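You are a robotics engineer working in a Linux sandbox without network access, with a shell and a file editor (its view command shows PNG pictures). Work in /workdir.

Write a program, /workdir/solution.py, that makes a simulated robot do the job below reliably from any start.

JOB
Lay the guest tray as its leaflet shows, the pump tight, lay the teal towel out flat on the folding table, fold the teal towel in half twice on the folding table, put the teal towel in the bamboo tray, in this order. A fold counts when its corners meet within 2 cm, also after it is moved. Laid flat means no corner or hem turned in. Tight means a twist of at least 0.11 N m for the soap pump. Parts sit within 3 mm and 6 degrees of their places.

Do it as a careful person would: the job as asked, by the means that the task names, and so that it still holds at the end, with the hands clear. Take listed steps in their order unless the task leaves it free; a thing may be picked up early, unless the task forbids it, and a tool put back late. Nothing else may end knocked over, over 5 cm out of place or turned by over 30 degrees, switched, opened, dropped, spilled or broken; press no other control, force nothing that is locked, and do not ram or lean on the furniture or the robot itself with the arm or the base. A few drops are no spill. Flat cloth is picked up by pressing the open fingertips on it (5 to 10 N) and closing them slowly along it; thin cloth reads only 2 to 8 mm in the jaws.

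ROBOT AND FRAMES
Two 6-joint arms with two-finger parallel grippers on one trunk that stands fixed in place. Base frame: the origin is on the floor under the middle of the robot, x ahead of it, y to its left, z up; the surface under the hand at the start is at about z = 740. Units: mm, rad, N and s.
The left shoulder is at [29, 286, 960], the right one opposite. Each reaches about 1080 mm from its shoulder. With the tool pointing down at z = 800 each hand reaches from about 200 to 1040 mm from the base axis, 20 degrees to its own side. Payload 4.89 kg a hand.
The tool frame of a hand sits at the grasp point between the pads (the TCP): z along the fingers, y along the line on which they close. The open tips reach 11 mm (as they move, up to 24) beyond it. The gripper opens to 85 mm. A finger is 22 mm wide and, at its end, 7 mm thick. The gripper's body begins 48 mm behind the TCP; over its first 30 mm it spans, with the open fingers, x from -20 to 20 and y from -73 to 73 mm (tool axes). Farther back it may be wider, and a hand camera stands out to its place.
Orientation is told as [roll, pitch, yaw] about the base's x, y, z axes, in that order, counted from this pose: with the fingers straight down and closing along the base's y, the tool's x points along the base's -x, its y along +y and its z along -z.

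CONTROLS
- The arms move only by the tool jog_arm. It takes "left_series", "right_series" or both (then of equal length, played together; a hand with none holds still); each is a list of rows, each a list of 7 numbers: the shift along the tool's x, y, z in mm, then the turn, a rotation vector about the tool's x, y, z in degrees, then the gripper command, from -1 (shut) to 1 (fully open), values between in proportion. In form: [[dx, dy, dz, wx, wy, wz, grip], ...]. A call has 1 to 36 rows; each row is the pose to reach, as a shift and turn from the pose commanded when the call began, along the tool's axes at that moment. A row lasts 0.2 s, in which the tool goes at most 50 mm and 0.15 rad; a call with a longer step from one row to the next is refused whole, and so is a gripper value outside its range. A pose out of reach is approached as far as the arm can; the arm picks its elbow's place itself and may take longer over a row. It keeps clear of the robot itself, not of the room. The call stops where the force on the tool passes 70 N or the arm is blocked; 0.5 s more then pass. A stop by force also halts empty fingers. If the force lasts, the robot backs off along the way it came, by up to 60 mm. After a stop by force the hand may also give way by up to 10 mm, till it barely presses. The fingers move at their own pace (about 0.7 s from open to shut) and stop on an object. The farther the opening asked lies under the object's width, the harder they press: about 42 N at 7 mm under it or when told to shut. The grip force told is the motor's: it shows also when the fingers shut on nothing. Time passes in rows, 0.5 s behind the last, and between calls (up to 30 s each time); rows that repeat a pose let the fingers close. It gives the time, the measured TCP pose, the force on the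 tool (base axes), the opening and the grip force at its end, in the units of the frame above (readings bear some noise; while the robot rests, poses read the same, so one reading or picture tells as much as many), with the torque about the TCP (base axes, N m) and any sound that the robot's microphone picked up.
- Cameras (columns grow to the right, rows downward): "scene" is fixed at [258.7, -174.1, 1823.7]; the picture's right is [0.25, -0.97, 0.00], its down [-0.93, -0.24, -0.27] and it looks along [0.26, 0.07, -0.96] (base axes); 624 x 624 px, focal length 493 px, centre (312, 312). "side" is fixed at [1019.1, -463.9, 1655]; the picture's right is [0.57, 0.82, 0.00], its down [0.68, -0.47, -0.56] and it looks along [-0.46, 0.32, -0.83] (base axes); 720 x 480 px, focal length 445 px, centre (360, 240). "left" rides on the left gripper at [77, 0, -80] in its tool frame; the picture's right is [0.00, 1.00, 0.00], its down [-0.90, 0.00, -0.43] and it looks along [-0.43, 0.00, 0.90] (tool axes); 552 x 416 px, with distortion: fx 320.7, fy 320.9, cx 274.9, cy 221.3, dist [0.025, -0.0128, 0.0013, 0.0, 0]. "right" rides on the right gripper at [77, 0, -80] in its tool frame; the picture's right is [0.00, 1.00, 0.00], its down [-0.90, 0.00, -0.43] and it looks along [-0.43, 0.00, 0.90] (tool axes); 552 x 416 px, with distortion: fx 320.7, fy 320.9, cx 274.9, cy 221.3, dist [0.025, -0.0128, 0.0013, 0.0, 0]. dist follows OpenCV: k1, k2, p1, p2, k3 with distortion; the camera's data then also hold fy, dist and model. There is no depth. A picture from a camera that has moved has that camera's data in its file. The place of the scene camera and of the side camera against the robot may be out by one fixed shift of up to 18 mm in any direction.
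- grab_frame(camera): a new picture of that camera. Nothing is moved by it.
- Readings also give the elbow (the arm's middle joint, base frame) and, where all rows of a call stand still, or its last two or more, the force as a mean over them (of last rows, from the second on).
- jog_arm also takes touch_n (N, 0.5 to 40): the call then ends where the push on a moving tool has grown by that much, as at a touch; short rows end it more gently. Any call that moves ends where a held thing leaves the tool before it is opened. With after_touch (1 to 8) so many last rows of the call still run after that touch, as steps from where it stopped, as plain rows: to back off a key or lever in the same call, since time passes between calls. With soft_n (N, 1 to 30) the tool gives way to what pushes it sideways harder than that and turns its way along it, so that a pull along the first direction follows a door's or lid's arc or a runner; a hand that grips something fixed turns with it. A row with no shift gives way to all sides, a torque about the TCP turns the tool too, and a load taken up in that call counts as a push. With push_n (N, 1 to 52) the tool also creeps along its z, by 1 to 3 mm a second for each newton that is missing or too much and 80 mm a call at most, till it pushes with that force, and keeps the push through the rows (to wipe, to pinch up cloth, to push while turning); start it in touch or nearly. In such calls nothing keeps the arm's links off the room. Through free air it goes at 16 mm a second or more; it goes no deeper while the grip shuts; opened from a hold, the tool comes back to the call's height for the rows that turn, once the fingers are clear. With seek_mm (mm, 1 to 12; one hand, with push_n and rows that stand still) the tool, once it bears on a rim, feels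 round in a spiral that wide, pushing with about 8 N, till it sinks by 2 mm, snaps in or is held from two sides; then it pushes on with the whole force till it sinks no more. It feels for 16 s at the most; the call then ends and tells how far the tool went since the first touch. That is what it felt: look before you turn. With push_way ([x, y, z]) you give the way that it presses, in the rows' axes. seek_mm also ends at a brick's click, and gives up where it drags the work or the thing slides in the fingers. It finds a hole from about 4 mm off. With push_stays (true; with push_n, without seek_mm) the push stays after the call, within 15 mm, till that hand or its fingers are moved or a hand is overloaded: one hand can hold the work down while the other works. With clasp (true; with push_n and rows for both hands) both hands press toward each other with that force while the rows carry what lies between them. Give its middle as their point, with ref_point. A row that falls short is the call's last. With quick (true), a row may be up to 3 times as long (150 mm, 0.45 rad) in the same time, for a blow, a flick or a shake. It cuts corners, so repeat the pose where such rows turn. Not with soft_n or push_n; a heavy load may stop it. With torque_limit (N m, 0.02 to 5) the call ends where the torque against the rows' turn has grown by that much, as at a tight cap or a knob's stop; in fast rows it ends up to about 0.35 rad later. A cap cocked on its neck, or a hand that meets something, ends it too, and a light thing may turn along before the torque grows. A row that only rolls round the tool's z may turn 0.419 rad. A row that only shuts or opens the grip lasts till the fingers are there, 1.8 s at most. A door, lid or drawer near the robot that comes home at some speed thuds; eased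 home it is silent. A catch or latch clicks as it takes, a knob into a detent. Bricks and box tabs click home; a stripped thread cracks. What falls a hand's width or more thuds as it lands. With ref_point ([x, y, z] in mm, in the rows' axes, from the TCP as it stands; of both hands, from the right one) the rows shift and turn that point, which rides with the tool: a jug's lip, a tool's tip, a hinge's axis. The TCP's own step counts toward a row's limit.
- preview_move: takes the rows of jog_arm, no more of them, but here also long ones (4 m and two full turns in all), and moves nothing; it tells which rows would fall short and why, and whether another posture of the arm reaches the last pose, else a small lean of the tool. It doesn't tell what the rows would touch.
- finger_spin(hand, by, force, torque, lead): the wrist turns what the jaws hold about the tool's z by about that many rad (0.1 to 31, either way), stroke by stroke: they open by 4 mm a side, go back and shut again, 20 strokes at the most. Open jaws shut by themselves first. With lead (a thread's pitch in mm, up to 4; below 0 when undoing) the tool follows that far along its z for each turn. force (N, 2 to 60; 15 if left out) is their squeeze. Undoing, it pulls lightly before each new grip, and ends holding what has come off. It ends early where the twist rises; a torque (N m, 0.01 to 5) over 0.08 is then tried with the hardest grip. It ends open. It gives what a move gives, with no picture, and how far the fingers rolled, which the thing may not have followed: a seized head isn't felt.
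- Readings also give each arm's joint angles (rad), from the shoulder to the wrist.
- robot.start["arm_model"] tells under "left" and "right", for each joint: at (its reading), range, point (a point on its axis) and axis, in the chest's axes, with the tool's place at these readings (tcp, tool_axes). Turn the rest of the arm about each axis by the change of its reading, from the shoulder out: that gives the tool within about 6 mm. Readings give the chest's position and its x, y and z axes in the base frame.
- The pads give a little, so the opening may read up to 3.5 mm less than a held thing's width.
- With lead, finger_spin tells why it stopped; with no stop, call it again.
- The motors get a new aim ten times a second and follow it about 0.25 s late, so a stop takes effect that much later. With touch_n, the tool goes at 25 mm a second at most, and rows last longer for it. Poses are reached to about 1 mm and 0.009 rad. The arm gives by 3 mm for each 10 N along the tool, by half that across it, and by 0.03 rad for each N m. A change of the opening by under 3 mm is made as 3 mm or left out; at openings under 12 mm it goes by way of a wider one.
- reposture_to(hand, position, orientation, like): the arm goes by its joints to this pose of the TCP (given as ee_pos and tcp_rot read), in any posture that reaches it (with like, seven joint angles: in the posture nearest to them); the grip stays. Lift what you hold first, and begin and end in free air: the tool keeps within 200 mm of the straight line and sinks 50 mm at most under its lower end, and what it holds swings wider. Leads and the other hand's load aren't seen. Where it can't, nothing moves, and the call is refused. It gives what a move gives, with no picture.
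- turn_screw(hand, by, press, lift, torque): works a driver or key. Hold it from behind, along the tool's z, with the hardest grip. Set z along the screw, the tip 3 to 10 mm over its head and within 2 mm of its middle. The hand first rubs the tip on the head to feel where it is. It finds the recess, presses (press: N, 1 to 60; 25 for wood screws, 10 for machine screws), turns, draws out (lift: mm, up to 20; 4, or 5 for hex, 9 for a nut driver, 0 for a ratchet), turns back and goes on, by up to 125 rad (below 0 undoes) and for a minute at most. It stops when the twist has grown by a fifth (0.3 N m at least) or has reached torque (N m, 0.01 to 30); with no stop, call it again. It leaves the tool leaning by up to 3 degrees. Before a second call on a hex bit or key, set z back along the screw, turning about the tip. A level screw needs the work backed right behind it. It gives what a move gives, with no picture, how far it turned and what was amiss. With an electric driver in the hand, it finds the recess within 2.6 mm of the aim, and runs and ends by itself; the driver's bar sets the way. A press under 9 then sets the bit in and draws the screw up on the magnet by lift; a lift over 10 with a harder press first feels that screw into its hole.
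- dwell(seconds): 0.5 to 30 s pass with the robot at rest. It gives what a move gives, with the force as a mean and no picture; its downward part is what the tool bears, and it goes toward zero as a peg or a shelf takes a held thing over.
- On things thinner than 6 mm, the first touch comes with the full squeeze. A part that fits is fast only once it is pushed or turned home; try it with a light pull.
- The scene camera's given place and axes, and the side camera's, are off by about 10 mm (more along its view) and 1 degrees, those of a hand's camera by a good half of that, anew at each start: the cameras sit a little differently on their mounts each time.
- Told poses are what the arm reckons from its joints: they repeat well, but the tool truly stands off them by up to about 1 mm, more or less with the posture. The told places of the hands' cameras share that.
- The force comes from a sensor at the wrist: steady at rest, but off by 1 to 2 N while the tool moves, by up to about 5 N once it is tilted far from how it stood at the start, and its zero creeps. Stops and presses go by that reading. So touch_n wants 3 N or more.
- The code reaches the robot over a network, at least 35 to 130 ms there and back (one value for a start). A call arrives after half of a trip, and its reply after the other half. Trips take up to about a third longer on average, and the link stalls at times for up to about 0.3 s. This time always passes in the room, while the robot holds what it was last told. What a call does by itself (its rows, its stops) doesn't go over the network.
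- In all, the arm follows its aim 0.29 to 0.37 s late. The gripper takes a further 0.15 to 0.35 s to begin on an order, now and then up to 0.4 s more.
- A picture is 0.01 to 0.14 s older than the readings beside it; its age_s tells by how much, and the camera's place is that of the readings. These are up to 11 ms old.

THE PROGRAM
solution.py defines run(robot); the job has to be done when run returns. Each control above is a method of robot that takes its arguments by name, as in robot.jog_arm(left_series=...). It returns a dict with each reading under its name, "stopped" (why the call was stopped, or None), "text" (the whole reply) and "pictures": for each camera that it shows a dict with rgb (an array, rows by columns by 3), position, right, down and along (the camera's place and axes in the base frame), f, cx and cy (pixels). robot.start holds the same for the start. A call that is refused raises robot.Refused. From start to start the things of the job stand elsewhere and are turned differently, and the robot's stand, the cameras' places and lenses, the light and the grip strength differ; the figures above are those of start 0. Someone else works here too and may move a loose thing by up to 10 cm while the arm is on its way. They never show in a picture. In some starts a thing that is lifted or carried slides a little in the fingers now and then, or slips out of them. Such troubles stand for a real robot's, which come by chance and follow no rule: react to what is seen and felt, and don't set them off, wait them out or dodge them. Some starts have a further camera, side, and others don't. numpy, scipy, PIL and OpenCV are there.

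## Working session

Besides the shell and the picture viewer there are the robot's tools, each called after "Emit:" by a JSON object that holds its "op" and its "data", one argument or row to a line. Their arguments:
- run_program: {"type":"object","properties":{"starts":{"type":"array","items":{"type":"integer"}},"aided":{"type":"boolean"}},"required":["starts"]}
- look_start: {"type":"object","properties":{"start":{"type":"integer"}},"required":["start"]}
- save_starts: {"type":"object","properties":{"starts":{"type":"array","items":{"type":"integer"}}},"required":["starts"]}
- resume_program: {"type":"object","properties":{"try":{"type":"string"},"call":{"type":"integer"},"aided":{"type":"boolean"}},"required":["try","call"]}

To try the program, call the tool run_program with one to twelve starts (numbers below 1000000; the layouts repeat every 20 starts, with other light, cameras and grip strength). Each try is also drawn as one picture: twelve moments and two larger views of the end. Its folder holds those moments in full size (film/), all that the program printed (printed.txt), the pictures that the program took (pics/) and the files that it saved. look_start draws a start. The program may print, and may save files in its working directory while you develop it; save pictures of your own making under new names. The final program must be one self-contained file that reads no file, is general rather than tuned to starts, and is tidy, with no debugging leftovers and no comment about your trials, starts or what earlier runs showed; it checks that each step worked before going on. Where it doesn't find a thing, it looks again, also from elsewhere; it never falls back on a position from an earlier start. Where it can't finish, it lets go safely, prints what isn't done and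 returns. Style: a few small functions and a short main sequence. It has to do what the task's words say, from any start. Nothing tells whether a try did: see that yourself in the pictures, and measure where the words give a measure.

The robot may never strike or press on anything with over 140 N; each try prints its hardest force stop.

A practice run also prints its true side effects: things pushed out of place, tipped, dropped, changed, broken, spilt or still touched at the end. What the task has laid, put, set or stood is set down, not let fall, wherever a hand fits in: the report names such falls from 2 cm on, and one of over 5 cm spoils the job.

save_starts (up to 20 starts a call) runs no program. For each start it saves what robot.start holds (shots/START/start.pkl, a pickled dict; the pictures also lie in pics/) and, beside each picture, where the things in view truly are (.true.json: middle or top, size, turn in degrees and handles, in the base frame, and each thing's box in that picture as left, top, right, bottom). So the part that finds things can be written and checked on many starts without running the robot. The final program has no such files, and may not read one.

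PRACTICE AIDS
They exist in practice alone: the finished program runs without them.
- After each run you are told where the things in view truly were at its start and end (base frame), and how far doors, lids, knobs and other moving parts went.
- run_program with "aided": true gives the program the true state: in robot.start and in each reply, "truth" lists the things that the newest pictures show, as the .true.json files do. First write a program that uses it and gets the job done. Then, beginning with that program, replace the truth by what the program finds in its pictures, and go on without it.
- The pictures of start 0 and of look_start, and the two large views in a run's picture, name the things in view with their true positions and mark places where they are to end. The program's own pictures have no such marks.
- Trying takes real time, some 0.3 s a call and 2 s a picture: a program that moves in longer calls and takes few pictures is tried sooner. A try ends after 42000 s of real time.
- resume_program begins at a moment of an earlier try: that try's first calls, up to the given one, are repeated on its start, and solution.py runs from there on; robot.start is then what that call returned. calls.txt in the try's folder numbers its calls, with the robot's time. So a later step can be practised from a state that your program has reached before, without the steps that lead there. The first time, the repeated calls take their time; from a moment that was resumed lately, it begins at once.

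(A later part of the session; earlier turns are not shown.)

View /workdir/view/a.png

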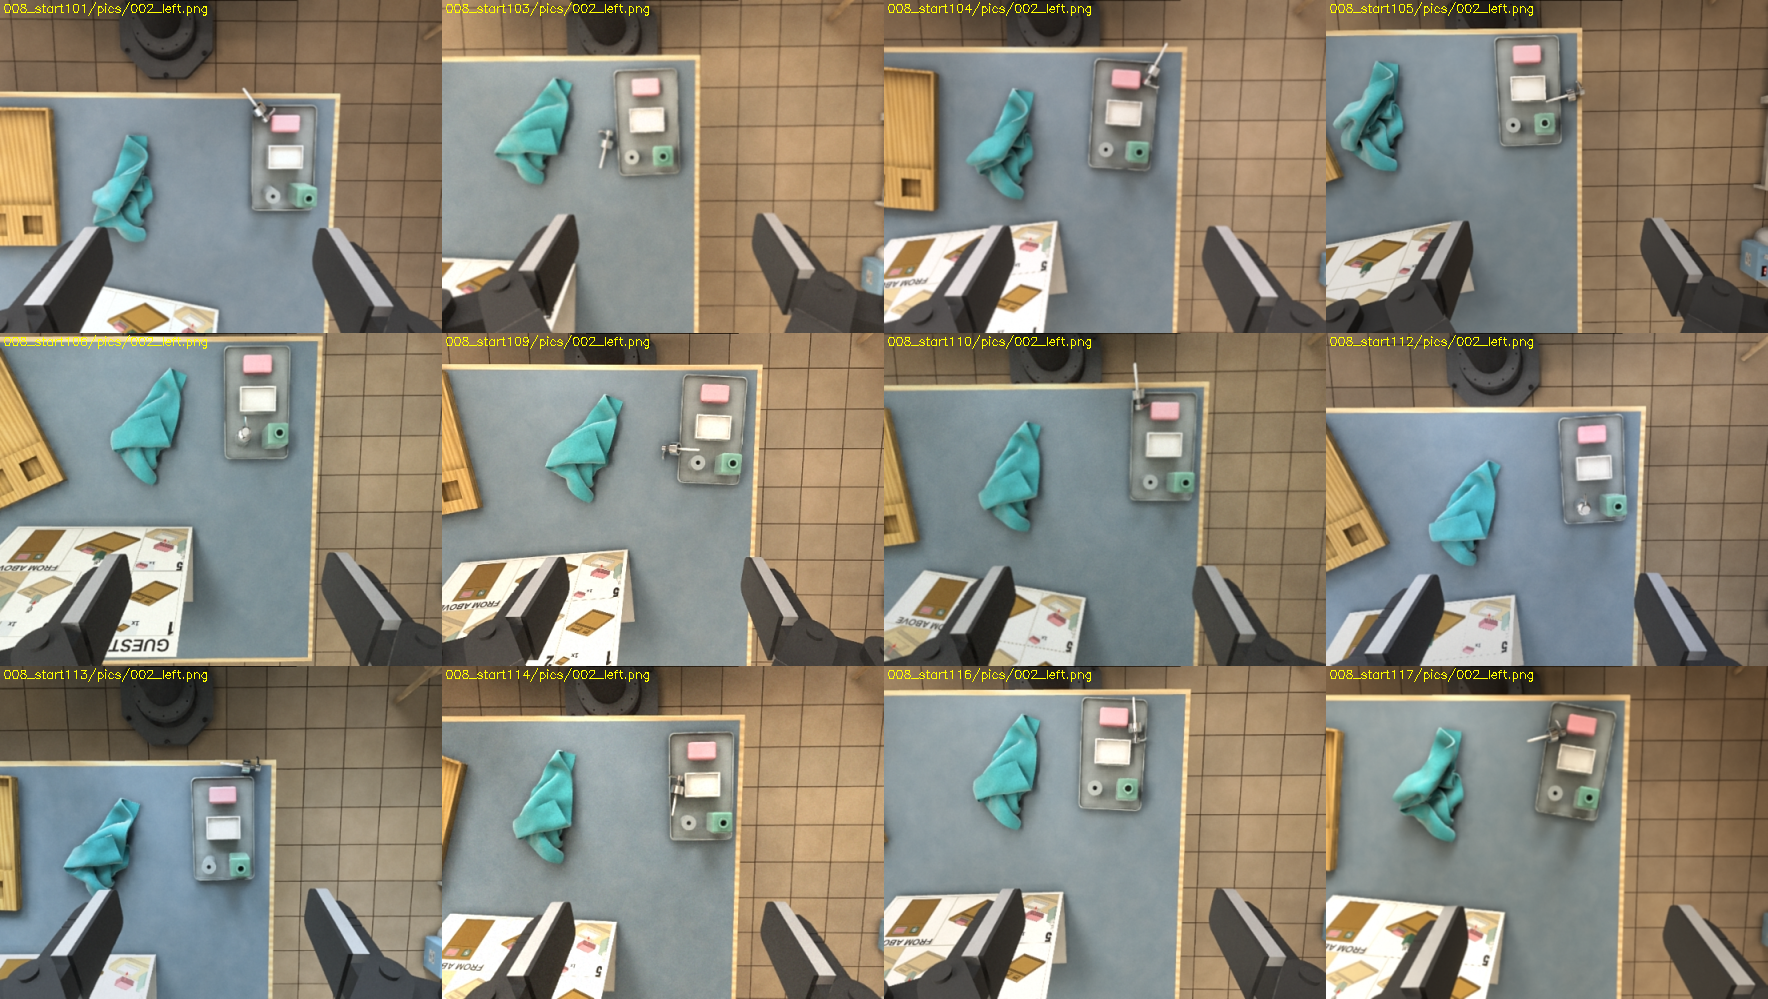

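```bash
cd /workdir; ls; ls dev; cat dev/lib1.py
```

```text
dev
pics
runs
shots
solution.py
start0
view
colors.py
crop.py
lib0.py
lib1.py
montage.py
pumps.py
truth_table.py
import numpy as np, cv2, time, pickle
from scipy.spatial.transform import Rotation as Rot
DOWN = np.diag([-1.0, 1.0, -1.0]); H=('left','right')
def rpy(r=0,p=0,y=0): return Rot.from_euler('xyz',[r,p,y]).as_matrix()@DOWN
def yawR(y): return rpy(0,0,y)
def unit(v): v=np.array(v,float); return v/np.linalg.norm(v)
def log(*a):
    with open('log.txt','a') as f: print(*a,file=f)
def ri(a): return np.round(a).astype(int).tolist()
class Bot:
    def __init__(s,robot):
        s.r=robot; s.last=robot.start
        s.grip={h:(1.0 if s.last[h+'_gripper_width']>80 else -1.0 if s.last[h+'_grasp_force']>3 else s.last[h+'_gripper_width']/42.5-1) for h in H}
    def pose(s,h): return np.array(s.last[h+'_ee_pos'],float), rpy(*s.last[h+'_tcp_rot'])
    def path(s,pts,step=45,turn=0.14,**k):
        "pts: list of {hand:(p,R)}"
        hands=list(pts[0]); cur={h:s.pose(h) for h in hands}; seq=[]
        for tg in pts:
            tg={h:(cur[h][0] if tg[h][0] is None else np.array(tg[h][0],float),cur[h][1] if tg[h][1] is None else tg[h][1]) for h in hands}
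            w={h:Rot.from_matrix(cur[h][1].T@tg[h][1]).as_rotvec() for h in hands}
            n=int(max(max(1,np.ceil(np.linalg.norm(tg[h][0]-cur[h][0])/step),np.ceil(np.linalg.norm(w[h])/turn)) for h in hands))
            seq+=[{h:(cur[h][0]+(tg[h][0]-cur[h][0])*i/n,cur[h][1]@Rot.from_rotvec(w[h]*i/n).as_matrix()) for h in hands} for i in range(1,n+1)]
            cur=tg
        for i in range(0,len(seq),36):
            rows={}
            for h in hands:
                p0,R0=s.pose(h)
                rows[h+'_series']=[list(R0.T@(q[h][0]-p0))+list(Rot.from_matrix(R0.T@q[h][1]).as_rotvec(degrees=True))+[s.grip[h]] for q in seq[i:i+36]]
            s.last=s.r.jog_arm(**rows,**k)
            if s.last['stopped']:
                if 'touch_n' not in k: log('stopped',s.last['stopped'])
                break
        return s.last
    def move(s,h,p=None,R=None,w=None,**k):
        if w is not None: s.grip[h]=w/42.5-1
        return s.path([{h:(p,R)}],**k)
    def both(s,pl,Rl,pr,Rr,**k): return s.path([{'left':(pl,Rl),'right':(pr,Rr)}],**k)
    def st(s,h,tag=''):
        l=s.last; log(tag,h,'t',l['time_s'],l[h+'_ee_pos'],l[h+'_tcp_rot'],'F',l[h+'_wrist_force'],'T',l[h+'_ft_torque'],'w',l[h+'_gripper_width'],l[h+'_grasp_force'],(l['stopped'] or '')[:60])
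    def jog(s,h,rows,**k):
        s.last=s.r.jog_arm(**{h+'_series':rows},**k); s.grip[h]=rows[-1][6]; return s.last
    def pic(s,c):
        r=s.r.grab_frame(camera=c); s.truth=r.get('truth'); return r['pictures'][c]
    def thing(s,name,cam='scene'):
        if cam: s.pic(cam)
        t=s.truth['things'] if isinstance(s.truth,dict) else s.truth
        return next((x for x in t if x['name']==name),None)
    def towel(s,tag='',cam='scene'):
        t=s.thing('teal towel',cam)
        log(tag,t and (ri(t['own_corners']),t['top_z'],t['lies_open'])); return t and np.array(t['own_corners'])
    def pinch(s,h,xy,yaw,w=40,n=1,force=7,zup=850):
        R=yawR(yaw)
        s.move(h,[xy[0],xy[1],zup],R,w=w)
        s.move(h,[xy[0],xy[1],778],R)
        s.move(h,[xy[0],xy[1],745],R,touch_n=4); s.st(h,'touch')
        g=s.grip[h]
        s.jog(h,[[0,0,0,0,0,0,g]]*2+[[0,0,0,0,0,0,g+(-1-g)*k/n] for k in range(1,n+1)],push_n=force); s.st(h,'pinched')
        s.move(h,s.pose(h)[0]+[0,0,12]); s.st(h,'lifted')
        s.jog(h,[[0,0,0,0,0,0,-1]]); s.st(h,'again')
def look_R(d,roll_hint=(0,0,1)):
    d=unit(d); u=np.array(roll_hint,float); u=unit(u-d*(u@d))
    a=unit([-0.43,0,0.903]); up=np.array([a[2],0,-a[0]])
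    return np.c_[d,u,np.cross(d,u)]@np.c_[a,up,np.cross(a,up)].T
def cam_pose(c,target,hint=(-1,0,0)):
    R=look_R(np.array(target,float)-c,hint); return np.array(c,float)-R@[77,0,-80],R
def jaw_yaw(d,near=0):
    "yaw that closes along d"
    y=np.arctan2(d[1],d[0])-np.pi/2
    return (y-near+np.pi/2)%np.pi-np.pi/2+near
def pinch2(b,pts,yaws,w=45,force=7,scoop=None):
    hs=list(pts)
    for h in hs: b.grip[h]=w/42.5-1
    b.path([{h:([*pts[h],840],yawR(yaws[h])) for h in hs},{h:([*pts[h],790],None) for h in hs}])
    for h in hs:
        b.move(h,[*pts[h],745],touch_n=4); b.st(h,'touch')
        g=b.grip[h]
        b.jog(h,[[0,0,0,0,0,0,g]]*2+[[0,0,0,0,0,0,-1]],push_n=force); b.st(h,'pinched')
def top(b,x,y,z=1130,h='right'):
    b.grip[h]=1; b.move(h,*cam_pose([x,y,z],[x,y,740])); return b.towel('look',h)
```

```bash
cd /workdir; cat solution.py | tail -80; cat dev/colors.py; ls runs; ls start0 start0/pics; cat shots/0/pics/*scene*.true.json | head -150
```

```text
        for tg in pts:
            tg={h:(cur[h][0] if tg[h][0] is None else np.array(tg[h][0],float),cur[h][1] if tg[h][1] is None else tg[h][1]) for h in hands}
            w={h:Rot.from_matrix(cur[h][1].T@tg[h][1]).as_rotvec() for h in hands}
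            n=int(max(max(1,np.ceil(np.linalg.norm(tg[h][0]-cur[h][0])/step),np.ceil(np.linalg.norm(w[h])/turn)) for h in hands))
            seq+=[{h:(cur[h][0]+(tg[h][0]-cur[h][0])*i/n,cur[h][1]@Rot.from_rotvec(w[h]*i/n).as_matrix()) for h in hands} for i in range(1,n+1)]
            cur=tg
        for i in range(0,len(seq),36):
            rows={}
            for h in hands:
                p0,R0=s.pose(h)
                rows[h+'_series']=[list(R0.T@(q[h][0]-p0))+list(Rot.from_matrix(R0.T@q[h][1]).as_rotvec(degrees=True))+[s.grip[h]] for q in seq[i:i+36]]
            s.last=s.r.jog_arm(**rows,**k)
            if s.last['stopped']:
                if 'touch_n' not in k: log('stopped',s.last['stopped'])
                break
        return s.last
    def move(s,h,p=None,R=None,w=None,**k):
        if w is not None: s.grip[h]=w/42.5-1
        return s.path([{h:(p,R)}],**k)
    def both(s,pl,Rl,pr,Rr,**k): return s.path([{'left':(pl,Rl),'right':(pr,Rr)}],**k)
    def st(s,h,tag=''):
        l=s.last; log(tag,h,'t',l['time_s'],l[h+'_ee_pos'],l[h+'_tcp_rot'],'F',l[h+'_wrist_force'],'T',l[h+'_ft_torque'],'w',l[h+'_gripper_width'],l[h+'_grasp_force'],(l['stopped'] or '')[:60])
    def jog(s,h,rows,**k):
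        s.last=s.r.jog_arm(**{h+'_series':rows},**k); s.grip[h]=rows[-1][6]; return s.last
    def pic(s,c):
        r=s.r.grab_frame(camera=c); s.truth=r.get('truth'); return r['pictures'][c]
    def thing(s,name,cam='scene'):
        if cam: s.pic(cam)
        t=s.truth['things'] if isinstance(s.truth,dict) else s.truth
        return next((x for x in t if x['name']==name),None)
    def towel(s,tag='',cam='scene'):
        t=s.thing('teal towel',cam)
        log(tag,t and (ri(t['own_corners']),t['top_z'],t['lies_open'])); return t and np.array(t['own_corners'])
    def pinch(s,h,xy,yaw,w=40,n=1,force=7,zup=850):
        R=yawR(yaw)
        s.move(h,[xy[0],xy[1],zup],R,w=w)
        s.move(h,[xy[0],xy[1],778],R)
        s.move(h,[xy[0],xy[1],745],R,touch_n=4); s.st(h,'touch')
        g=s.grip[h]
        s.jog(h,[[0,0,0,0,0,0,g]]*2+[[0,0,0,0,0,0,g+(-1-g)*k/n] for k in range(1,n+1)],push_n=force); s.st(h,'pinched')
        s.move(h,s.pose(h)[0]+[0,0,12]); s.st(h,'lifted')
        s.jog(h,[[0,0,0,0,0,0,-1]]); s.st(h,'again')
def look_R(d,roll_hint=(0,0,1)):
    d=unit(d); u=np.array(roll_hint,float); u=unit(u-d*(u@d))
    a=unit([-0.43,0,0.903]); up=np.array([a[2],0,-a[0]])
    return np.c_[d,u,np.cross(d,u)]@np.c_[a,up,np.cross(a,up)].T
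def cam_pose(c,target,hint=(-1,0,0)):
    R=look_R(np.array(target,float)-c,hint); return np.array(c,float)-R@[77,0,-80],R
def jaw_yaw(d,near=0):
    "yaw that closes along d"
    y=np.arctan2(d[1],d[0])-np.pi/2
    return (y-near+np.pi/2)%np.pi-np.pi/2+near
def pinch2(b,pts,yaws,w=45,force=7,scoop=None):
    hs=list(pts)
    for h in hs: b.grip[h]=w/42.5-1
    b.path([{h:([*pts[h],840],yawR(yaws[h])) for h in hs},{h:([*pts[h],790],None) for h in hs}])
    for h in hs:
        b.move(h,[*pts[h],745],touch_n=4); b.st(h,'touch')
        g=b.grip[h]
        b.jog(h,[[0,0,0,0,0,0,g]]*2+[[0,0,0,0,0,0,-1]],push_n=force); b.st(h,'pinched')
def top(b,x,y,z=1130,h='right'):
    b.grip[h]=1; b.move(h,*cam_pose([x,y,z],[x,y,740])); return b.towel('look',h)
def run(robot):
    b=Bot(robot); D=[]
    def snap(h,tag):
        p=b.pic(h); D.append(dict(tag=tag,hand=h,pic=p,read={k:v for k,v in b.last.items() if k not in('pictures','truth','text')},truth=b.truth))
    def view(t,yaw,lean,dist):
        # the point t shows 14 degrees above the picture's middle
        R=yawR(yaw)@Rot.from_rotvec([0,lean,0]).as_matrix()
        d=R@unit([-0.2,0,0.98]); return np.array(t)-d*dist-R@[77,0,-80],R
    for pitch,tag in ((0.33,'over'),(-0.1,'far')):
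        b.both([610,250,1270],rpy(0,pitch,0),[610,-280,1270],rpy(0,pitch,0)); snap('left',tag); snap('right',tag)
    T={x['name']:x for x in b.truth[::-1]} if isinstance(b.truth,list) else {x['name']:x for x in b.truth['things'][::-1]}
    tr=np.array(T['bamboo tray']['centre']); di=np.array(T['soap dish']['centre']); pu=np.array(T['soap pump']['centre'])
    for yaw,lean,dl,dr in ((0,0.2,380,480),(1.2,0,330,430),(-1.2,0,330,430),(0,-0.2,300,400)):
        b.both(*view(di,-yaw,lean,dl),*view(tr,yaw,lean,dr)); snap('left','cal'); snap('right','cal')
    y=np.radians(T['bamboo tray']['yaw']+90); pk=tr+110*np.array([np.cos(y),np.sin(y),0])
    for yaw,lean in ((0,0.2),(1.2,-0.2),(-1.2,-0.2)):
        b.both(*view(pu,-yaw,lean,240),*view(pk,y+yaw*0.5,lean,230)); snap('left','pump'); snap('right','pocket')
    pickle.dump(D,open('data.pkl','wb'))
import pickle,glob,numpy as np,cv2
def proj(p,X):
    d=np.atleast_2d(X)-p['position']; x=d@p['right']/(d@p['along']); y=d@p['down']/(d@p['along'])
    r2=x*x+y*y;k=p['dist'];s=1+k[0]*r2+k[1]*r2*r2
    return np.c_[(x*s+2*k[2]*x*y)*p['f']+p['cx'],(y*s+k[2]*(r2+2*y*y))*p['fy']+p['cy']]
np.set_printoptions(precision=2,suppress=True,linewidth=220)
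for f in sorted(glob.glob('runs/008*/data.pkl')):
    D=pickle.load(open(f,'rb')); T={}
    for d in D:
        for x in d['truth']: 
            if 'centre' in x: T[x['name']]=x
    for d in D[:2]:
        p=d['pic']; L=np.log(cv2.blur(p['rgb'].astype(np.float32),(3,3))+4); C=np.dstack([L[...,0]-L[...,1],L[...,2]-L[...,1],L.mean(2)])
        def at(X,r=3):
            u,v=proj(p,np.array(X,float))[0].astype(int)
            return np.median(C[max(v-r,0):v+r+1,max(u-r,0):u+r+1].reshape(-1,3),0) if 0<u<552 and 0<v<280 else np.full(3,np.nan)
        tw=T['teal towel']['centre']; di=np.array(T['soap dish']['centre'])
        t=at([tw[0],(tw[1]+di[1])/2+10,740],6) if d['hand']=='left' else at([tw[0]-150,tw[1]-100,740],6)
        o={'towel':at(tw,6)}
        if d['hand']=='left': o.update(soap=at(T['guest soap']['centre']),bottle=at(np.array(T['square soap bottle']['centre'])+[-12,-12,25],2),dish=at(di),stray=at(di+[-42,45,-12],2))
        else: o.update(bamboo=at(T['bamboo tray']['centre'],6))
        print(f[14:17],d['hand'][0],t,' '.join(f'{k}{v-t}' for k,v in o.items()),p['f'],p['dist'][:2] if d['hand']=='right' else '')
002_start0
003_start0
004_start0
004_start2
005_start0
005_start17
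005_start19
005_start2
005_start3
005_start6
006_start0
006_start15
006_start3
006_start8
007_start0
008_start101
008_start103
008_start104
008_start105
008_start106
008_start109
008_start110
008_start112
008_start113
008_start114
008_start116
008_start117
start0:
pics

start0/pics:
000_left.json
000_left.png
000_right.json
000_right.png
000_scene.json
000_scene.png
000_side.json
000_side.png
{"time_s": 0.0, "things": [{"name": "bamboo tray", "centre": [556.0, -456.0, 750.0], "size": [226.0, 324.0, 20.0], "yaw": -100.0, "tilt": 0, "foot_top_z": [740.0, 760.0], "box": [389, 277, 518, 434]}, {"name": "square soap bottle", "centre": [571.0, 256.0, 788.0], "size": [44.0, 44.0, 88.0], "yaw": -95.0, "tilt": 0, "foot_top_z": [744.0, 832.0], "box": [139, 247, 172, 280]}, {"name": "soap dish", "centre": [483.0, 228.0, 757.0], "size": [80.0, 54.0, 27.0], "yaw": -95.0, "tilt": 0, "foot_top_z": [744.0, 771.0], "box": [137, 289, 181, 324]}, {"name": "guest soap", "centre": [406.0, 235.0, 755.0], "size": [64.0, 38.0, 22.0], "yaw": -95.0, "tilt": 0, "foot_top_z": [744.0, 766.0], "box": [130, 326, 163, 350]}, {"name": "soap pump", "centre": [556.0, 187.0, 801.0], "size": [30.0, 47.0, 94.0], "yaw": -95.0, "tilt": 0, "foot_top_z": [754.0, 848.0], "box": [172, 259, 190, 278]}, {"name": "teal towel", "centre": [594.0, -110.0, 764.0], "corners": [[705.0, -64.0, 754.0], [456.0, -43.0, 743.0], [451.0, -85.0, 755.0], [652.0, -179.0, 773.0]], "top_z": 813.0, "own_corners": [[611.0, -95.0, 743.0], [705.0, -64.0, 754.0], [593.0, -188.0, 782.0], [456.0, -43.0, 743.0]], "lies_open": 0.24, "box": [273, 246, 352, 353]}, {"name": "folding table", "top": [740.0, -330.0, 740.0], "size": [1420.0, 780.0], "yaw": -90.0}, {"name": "bamboo tray", "top": [511.0, -448.0, 745.0], "size": [214.0, 220.0], "yaw": -100.0},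 {"name": "soap things tray", "centre": [488.0, 228.0, 773.0], "size": [150.0, 250.0, 66.0], "yaw": -95.0, "tilt": 0, "foot_top_z": [740.0, 806.0], "box": [110, 249, 211, 366]}, {"name": "guest tray leaflet", "centre": [886.0, -125.0, 873.0], "size": [420.0, 193.0, 265.0], "yaw": -100.0, "tilt": 0, "foot_top_z": [740.0, 1005.0], "box": [255, 62, 470, 247]}]}
```

View /workdir/start0/pics/000_scene.png

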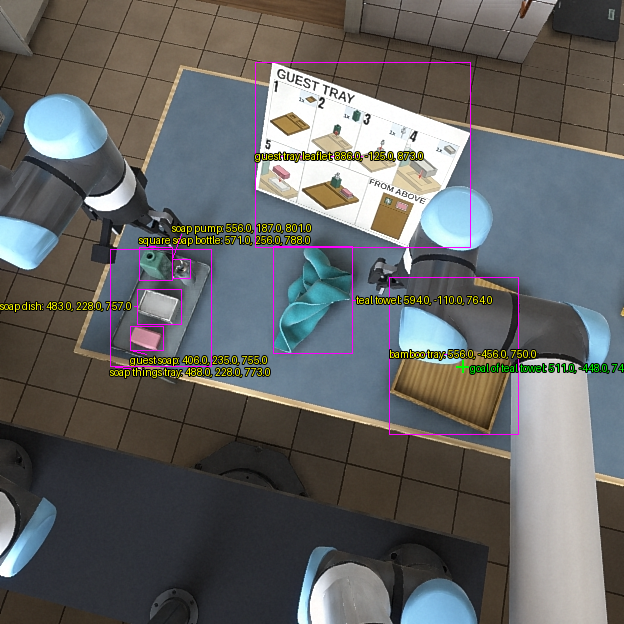

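```bash
cd /workdir; cat dev/montage.py dev/crop.py; ls runs/008_start101/pics; python3 dev/montage.py view/m.png 4 0.8 $(ls runs/008_start101/pics/*.png | head -18); nproc; free -g
```

```text
import sys,cv2,numpy as np
def montage(ims,cols,size=None):
    if size: ims=[cv2.resize(i,size,interpolation=cv2.INTER_AREA) for i in ims]
    h=max(i.shape[0] for i in ims); w=max(i.shape[1] for i in ims)
    rows=(len(ims)+cols-1)//cols
    out=np.zeros((rows*h,cols*w,3),np.uint8)
    for k,i in enumerate(ims):
        out[k//cols*h:k//cols*h+i.shape[0],k%cols*w:k%cols*w+i.shape[1]]=i
    return out
if __name__=='__main__':
    out,cols,scale=sys.argv[1],int(sys.argv[2]),float(sys.argv[3])
    ims=[]
    for f in sys.argv[4:]:
        i=cv2.imread(f); i=cv2.resize(i,None,fx=scale,fy=scale,interpolation=cv2.INTER_AREA if scale<1 else cv2.INTER_CUBIC)
        cv2.putText(i,'/'.join(f.split('/')[-3:]),(3,12),0,0.4,(0,255,255),1); ims.append(i)
    cv2.imwrite(out,montage(ims,cols))
import sys,cv2,numpy as np
from montage import montage
# out cols size  file:x,y,r ...
out,cols,size=sys.argv[1],int(sys.argv[2]),int(sys.argv[3]); ims=[]
for a in sys.argv[4:]:
    f,c=a.split(':'); x,y,r=map(int,c.split(','))
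    i=cv2.copyMakeBorder(cv2.imread(f),r,r,r,r,0)[y:y+2*r,x:x+2*r]
    ims.append(cv2.resize(i,(size,size),interpolation=cv2.INTER_CUBIC))
cv2.imwrite(out,montage(ims,cols))
000_left.json
000_left.png
000_right.json
000_right.png
000_scene.json
000_scene.png
000_side.json
000_side.png
002_left.json
002_left.png
003_right.json
003_right.png
005_left.json
005_left.png
006_right.json
006_right.png
009_left.json
009_left.png
010_right.json
010_right.png
012_left.json
012_left.png
013_right.json
013_right.png
016_left.json
016_left.png
017_right.json
017_right.png
019_left.json
019_left.png
020_right.json
020_right.png
023_left.json
023_left.png
024_right.json
024_right.png
026_left.json
026_left.png
027_right.json
027_right.png
030_left.json
030_left.png
031_right.json
031_right.png
2
               total        used        free      shared  buff/cache   available
Mem:               3           0           3           0           0           3
Swap:              0           0           0
```

```bash
cd /workdir; python3 dev/montage.py view/m.png 3 1.0 runs/008_start101/pics/{002_left,003_right,009_left,010_right,012_left,013_right,023_left,024_right,026_left}.png
```

```text
(no output)
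```

View /workdir/view/m.png

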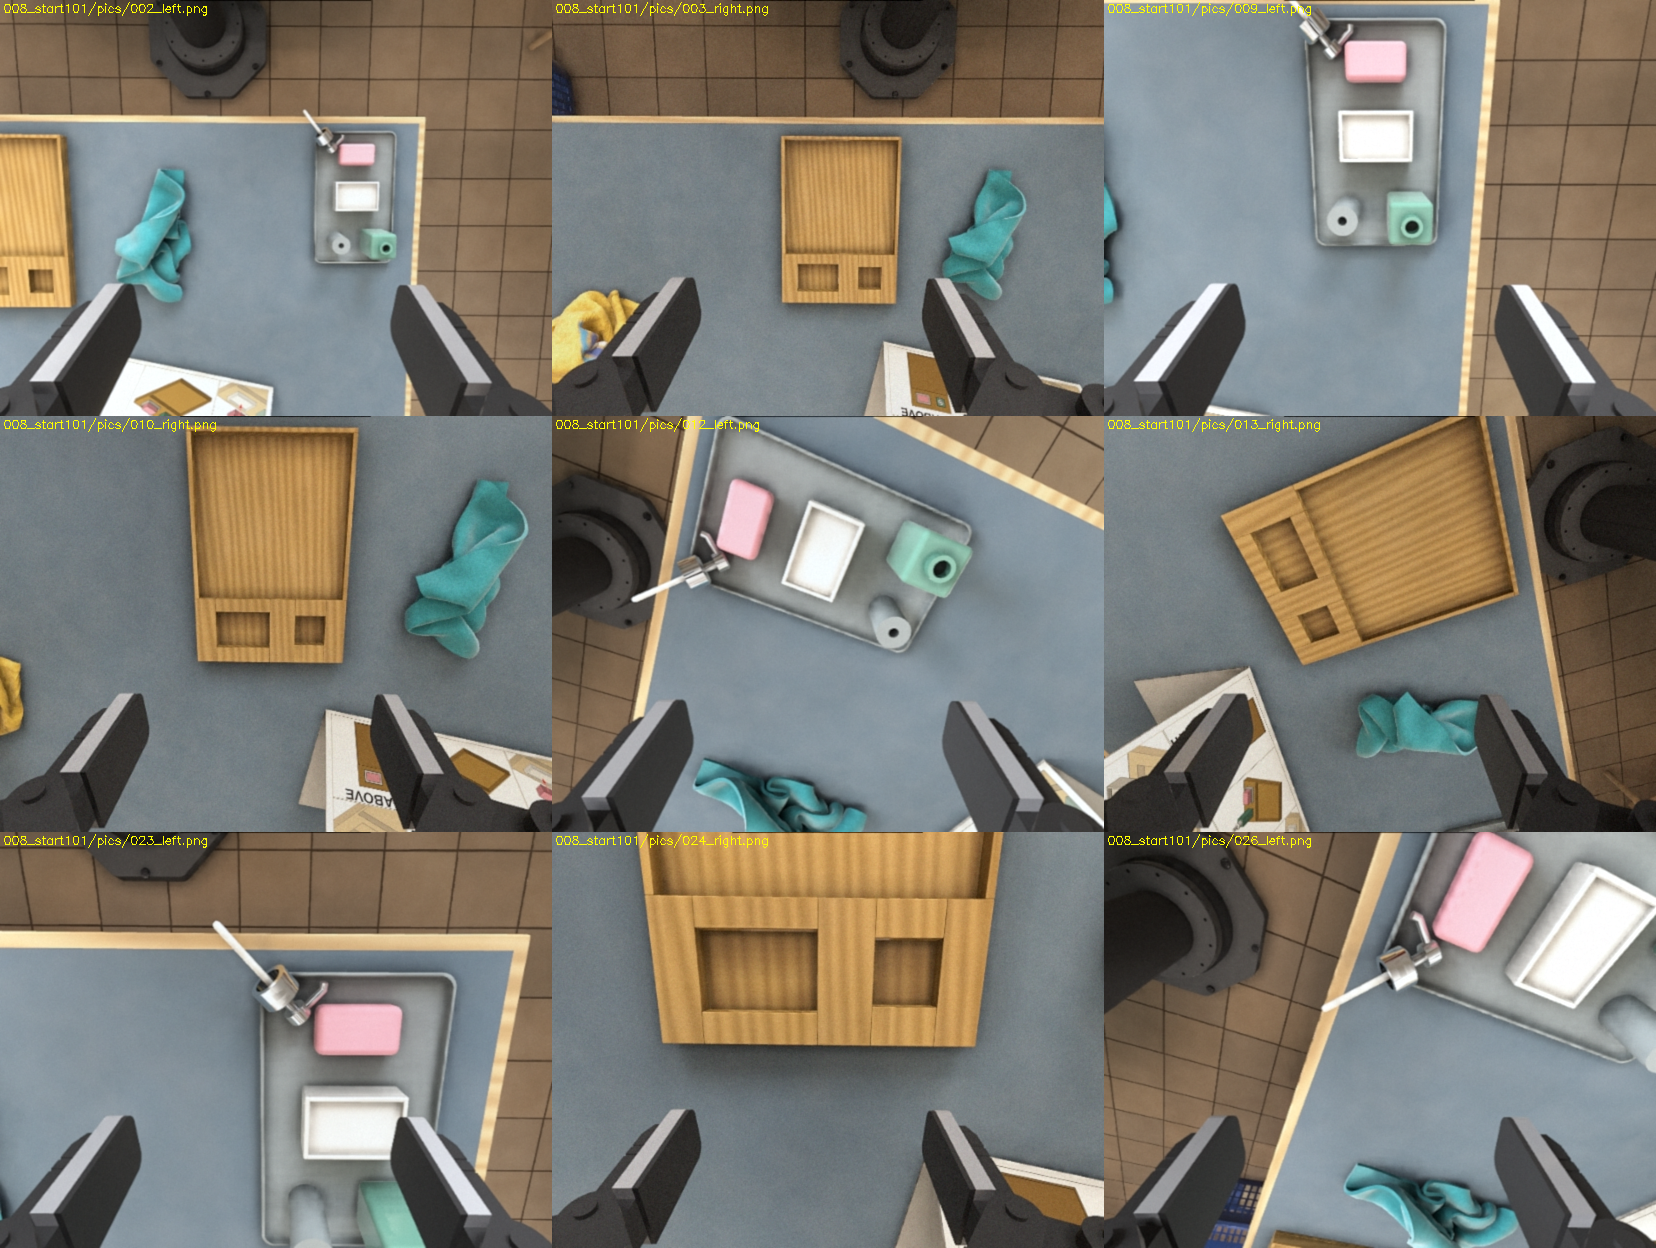

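```bash
cd /workdir; python3 - <<'E'
import pickle,glob,numpy as np
for f in sorted(glob.glob('runs/008*/data.pkl')):
    D=pickle.load(open(f,'rb')); T={}
    for i,d in enumerate(D):
        for x in d['truth']:
            if 'centre' in x:
                k=x['name']; v=(x['centre'],x.get('yaw'))
                if k in T and np.abs(np.array(T[k][0])-v[0]).max()>2: print(f,i,k,T[k],v)
                T[k]=v
print(D[4]['truth']); print({k:v for k,v in D[4]['pic'].items() if k!='rgb'}); print(D[4]['read'])
E
python3 dev/crop.py view/c.png 3 520 runs/008_start101/pics/012_left.png:380,140,60 runs/008_start101/pics/026_left.png:490,110,90 runs/008_start101/pics/026_left.png:380,60,70 runs/008_start106/pics/026_left.png:276,140,110 runs/008_start106/pics/030_left.png:276,140,110 runs/008_start106/pics/023_left.png:276,140,110
```

```text
[{'name': 'bamboo tray', 'centre': [515.0, -355.0, 750.0], 'size': [226.0, 324.0, 20.0], 'yaw': -99.0, 'tilt': 0, 'foot_top_z': [740.0, 760.0]}, {'name': 'square soap bottle', 'centre': [528.0, 334.0, 788.0], 'size': [44.0, 44.0, 88.0], 'yaw': -100.0, 'tilt': 0, 'foot_top_z': [744.0, 832.0]}, {'name': 'soap dish', 'centre': [438.0, 313.0, 757.0], 'size': [80.0, 54.0, 27.0], 'yaw': -100.0, 'tilt': 0, 'foot_top_z': [744.0, 771.0]}, {'name': 'guest soap', 'centre': [362.0, 326.0, 755.0], 'size': [64.0, 38.0, 22.0], 'yaw': -100.0, 'tilt': 0, 'foot_top_z': [744.0, 766.0]}, {'name': 'soap pump', 'centre': [381.0, 243.0, 768.0], 'size': [30.0, 47.0, 94.0], 'yaw': 128.0, 'tilt': 111, 'foot_top_z': [735.0, 801.0]}, {'name': 'teal towel', 'centre': [506.0, -14.0, 765.0], 'corners': [[625.0, 20.0, 755.0], [372.0, 50.0, 743.0], [365.0, 6.0, 747.0], [562.0, -79.0, 766.0]], 'top_z': 817.0, 'own_corners': [[528.0, -1.0, 743.0], [625.0, 20.0, 755.0], [526.0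, -94.0, 785.0], [372.0, 50.0, 743.0]], 'lies_open': 0.23}, {'name': 'folding table', 'top': [690.0, -280.0, 740.0], 'size': [1420.0, 780.0], 'yaw': -90.0}, {'name': 'bamboo tray', 'top': [470.0, -348.0, 745.0], 'size': [214.0, 220.0], 'yaw': -99.0}, {'name': 'soap things tray', 'centre': [443.0, 312.0, 773.0], 'size': [150.0, 250.0, 66.0], 'yaw': -100.0, 'tilt': 0, 'foot_top_z': [740.0, 806.0]}]
{'position': array([ 437.8,  313.3, 1136.9]), 'right': array([8.0e-04, 1.0e+00, 5.7e-03]), 'down': array([ 0.9687, -0.0022,  0.2483]), 'along': array([ 0.2483,  0.0053, -0.9687]), 'f': 320.7, 'cx': 274.9, 'cy': 221.3, 'fy': 320.9, 'dist': array([ 0.025 , -0.0128,  0.0013,  0.    ,  0.    ]), 'model': 'radial', 'age_s': 0.042}
{'stopped': None, 'time_s': 5.9, 'left_ee_pos': [498.6, 313.4, 1043.4], 'left_tcp_rot': [0.004, 0.194, 0.0], 'left_wrist_force': [-0.6, 0.5, 1.0], 'left_ft_torque': [-0.05, -0.13, 0.03], 'left_gripper_width': 85.2, 'left_grasp_force': 0.0, 'left_joint angles': [-0.054, -0.005, 0.0, 1.794, 1.597, 1.585, -0.054], 'left_elbow': [57.9, 412.9, 1385.0], 'right_ee_pos': [574.7, -355.3, 1137.1], 'right_tcp_rot': [-0.002, 0.194, 0.002], 'right_wrist_force': [0.4, -0.8, 0.9], 'right_ft_torque': [0.1, 0.04, 0.01], 'right_gripper_width': 85.2, 'right_grasp_force': 0.0, 'right_joint angles': [-0.124, 0.14, 0.0, 1.398, 1.346, 1.597, -0.122], 'right_elbow': [118.9, -420.0, 1381.1], "left joints allow a turn about the tool's z of": [2.967, -2.967], "right joints allow a turn about the tool's z of": [3.142, -2.793], 'chest position': [-0.0, -0.1, 960.1], 'chest axes': [[1.0, 0.0, -0.0001], [0.0, 1.0, 0.0], [0.0001, 0.0, 1.0]]}
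```

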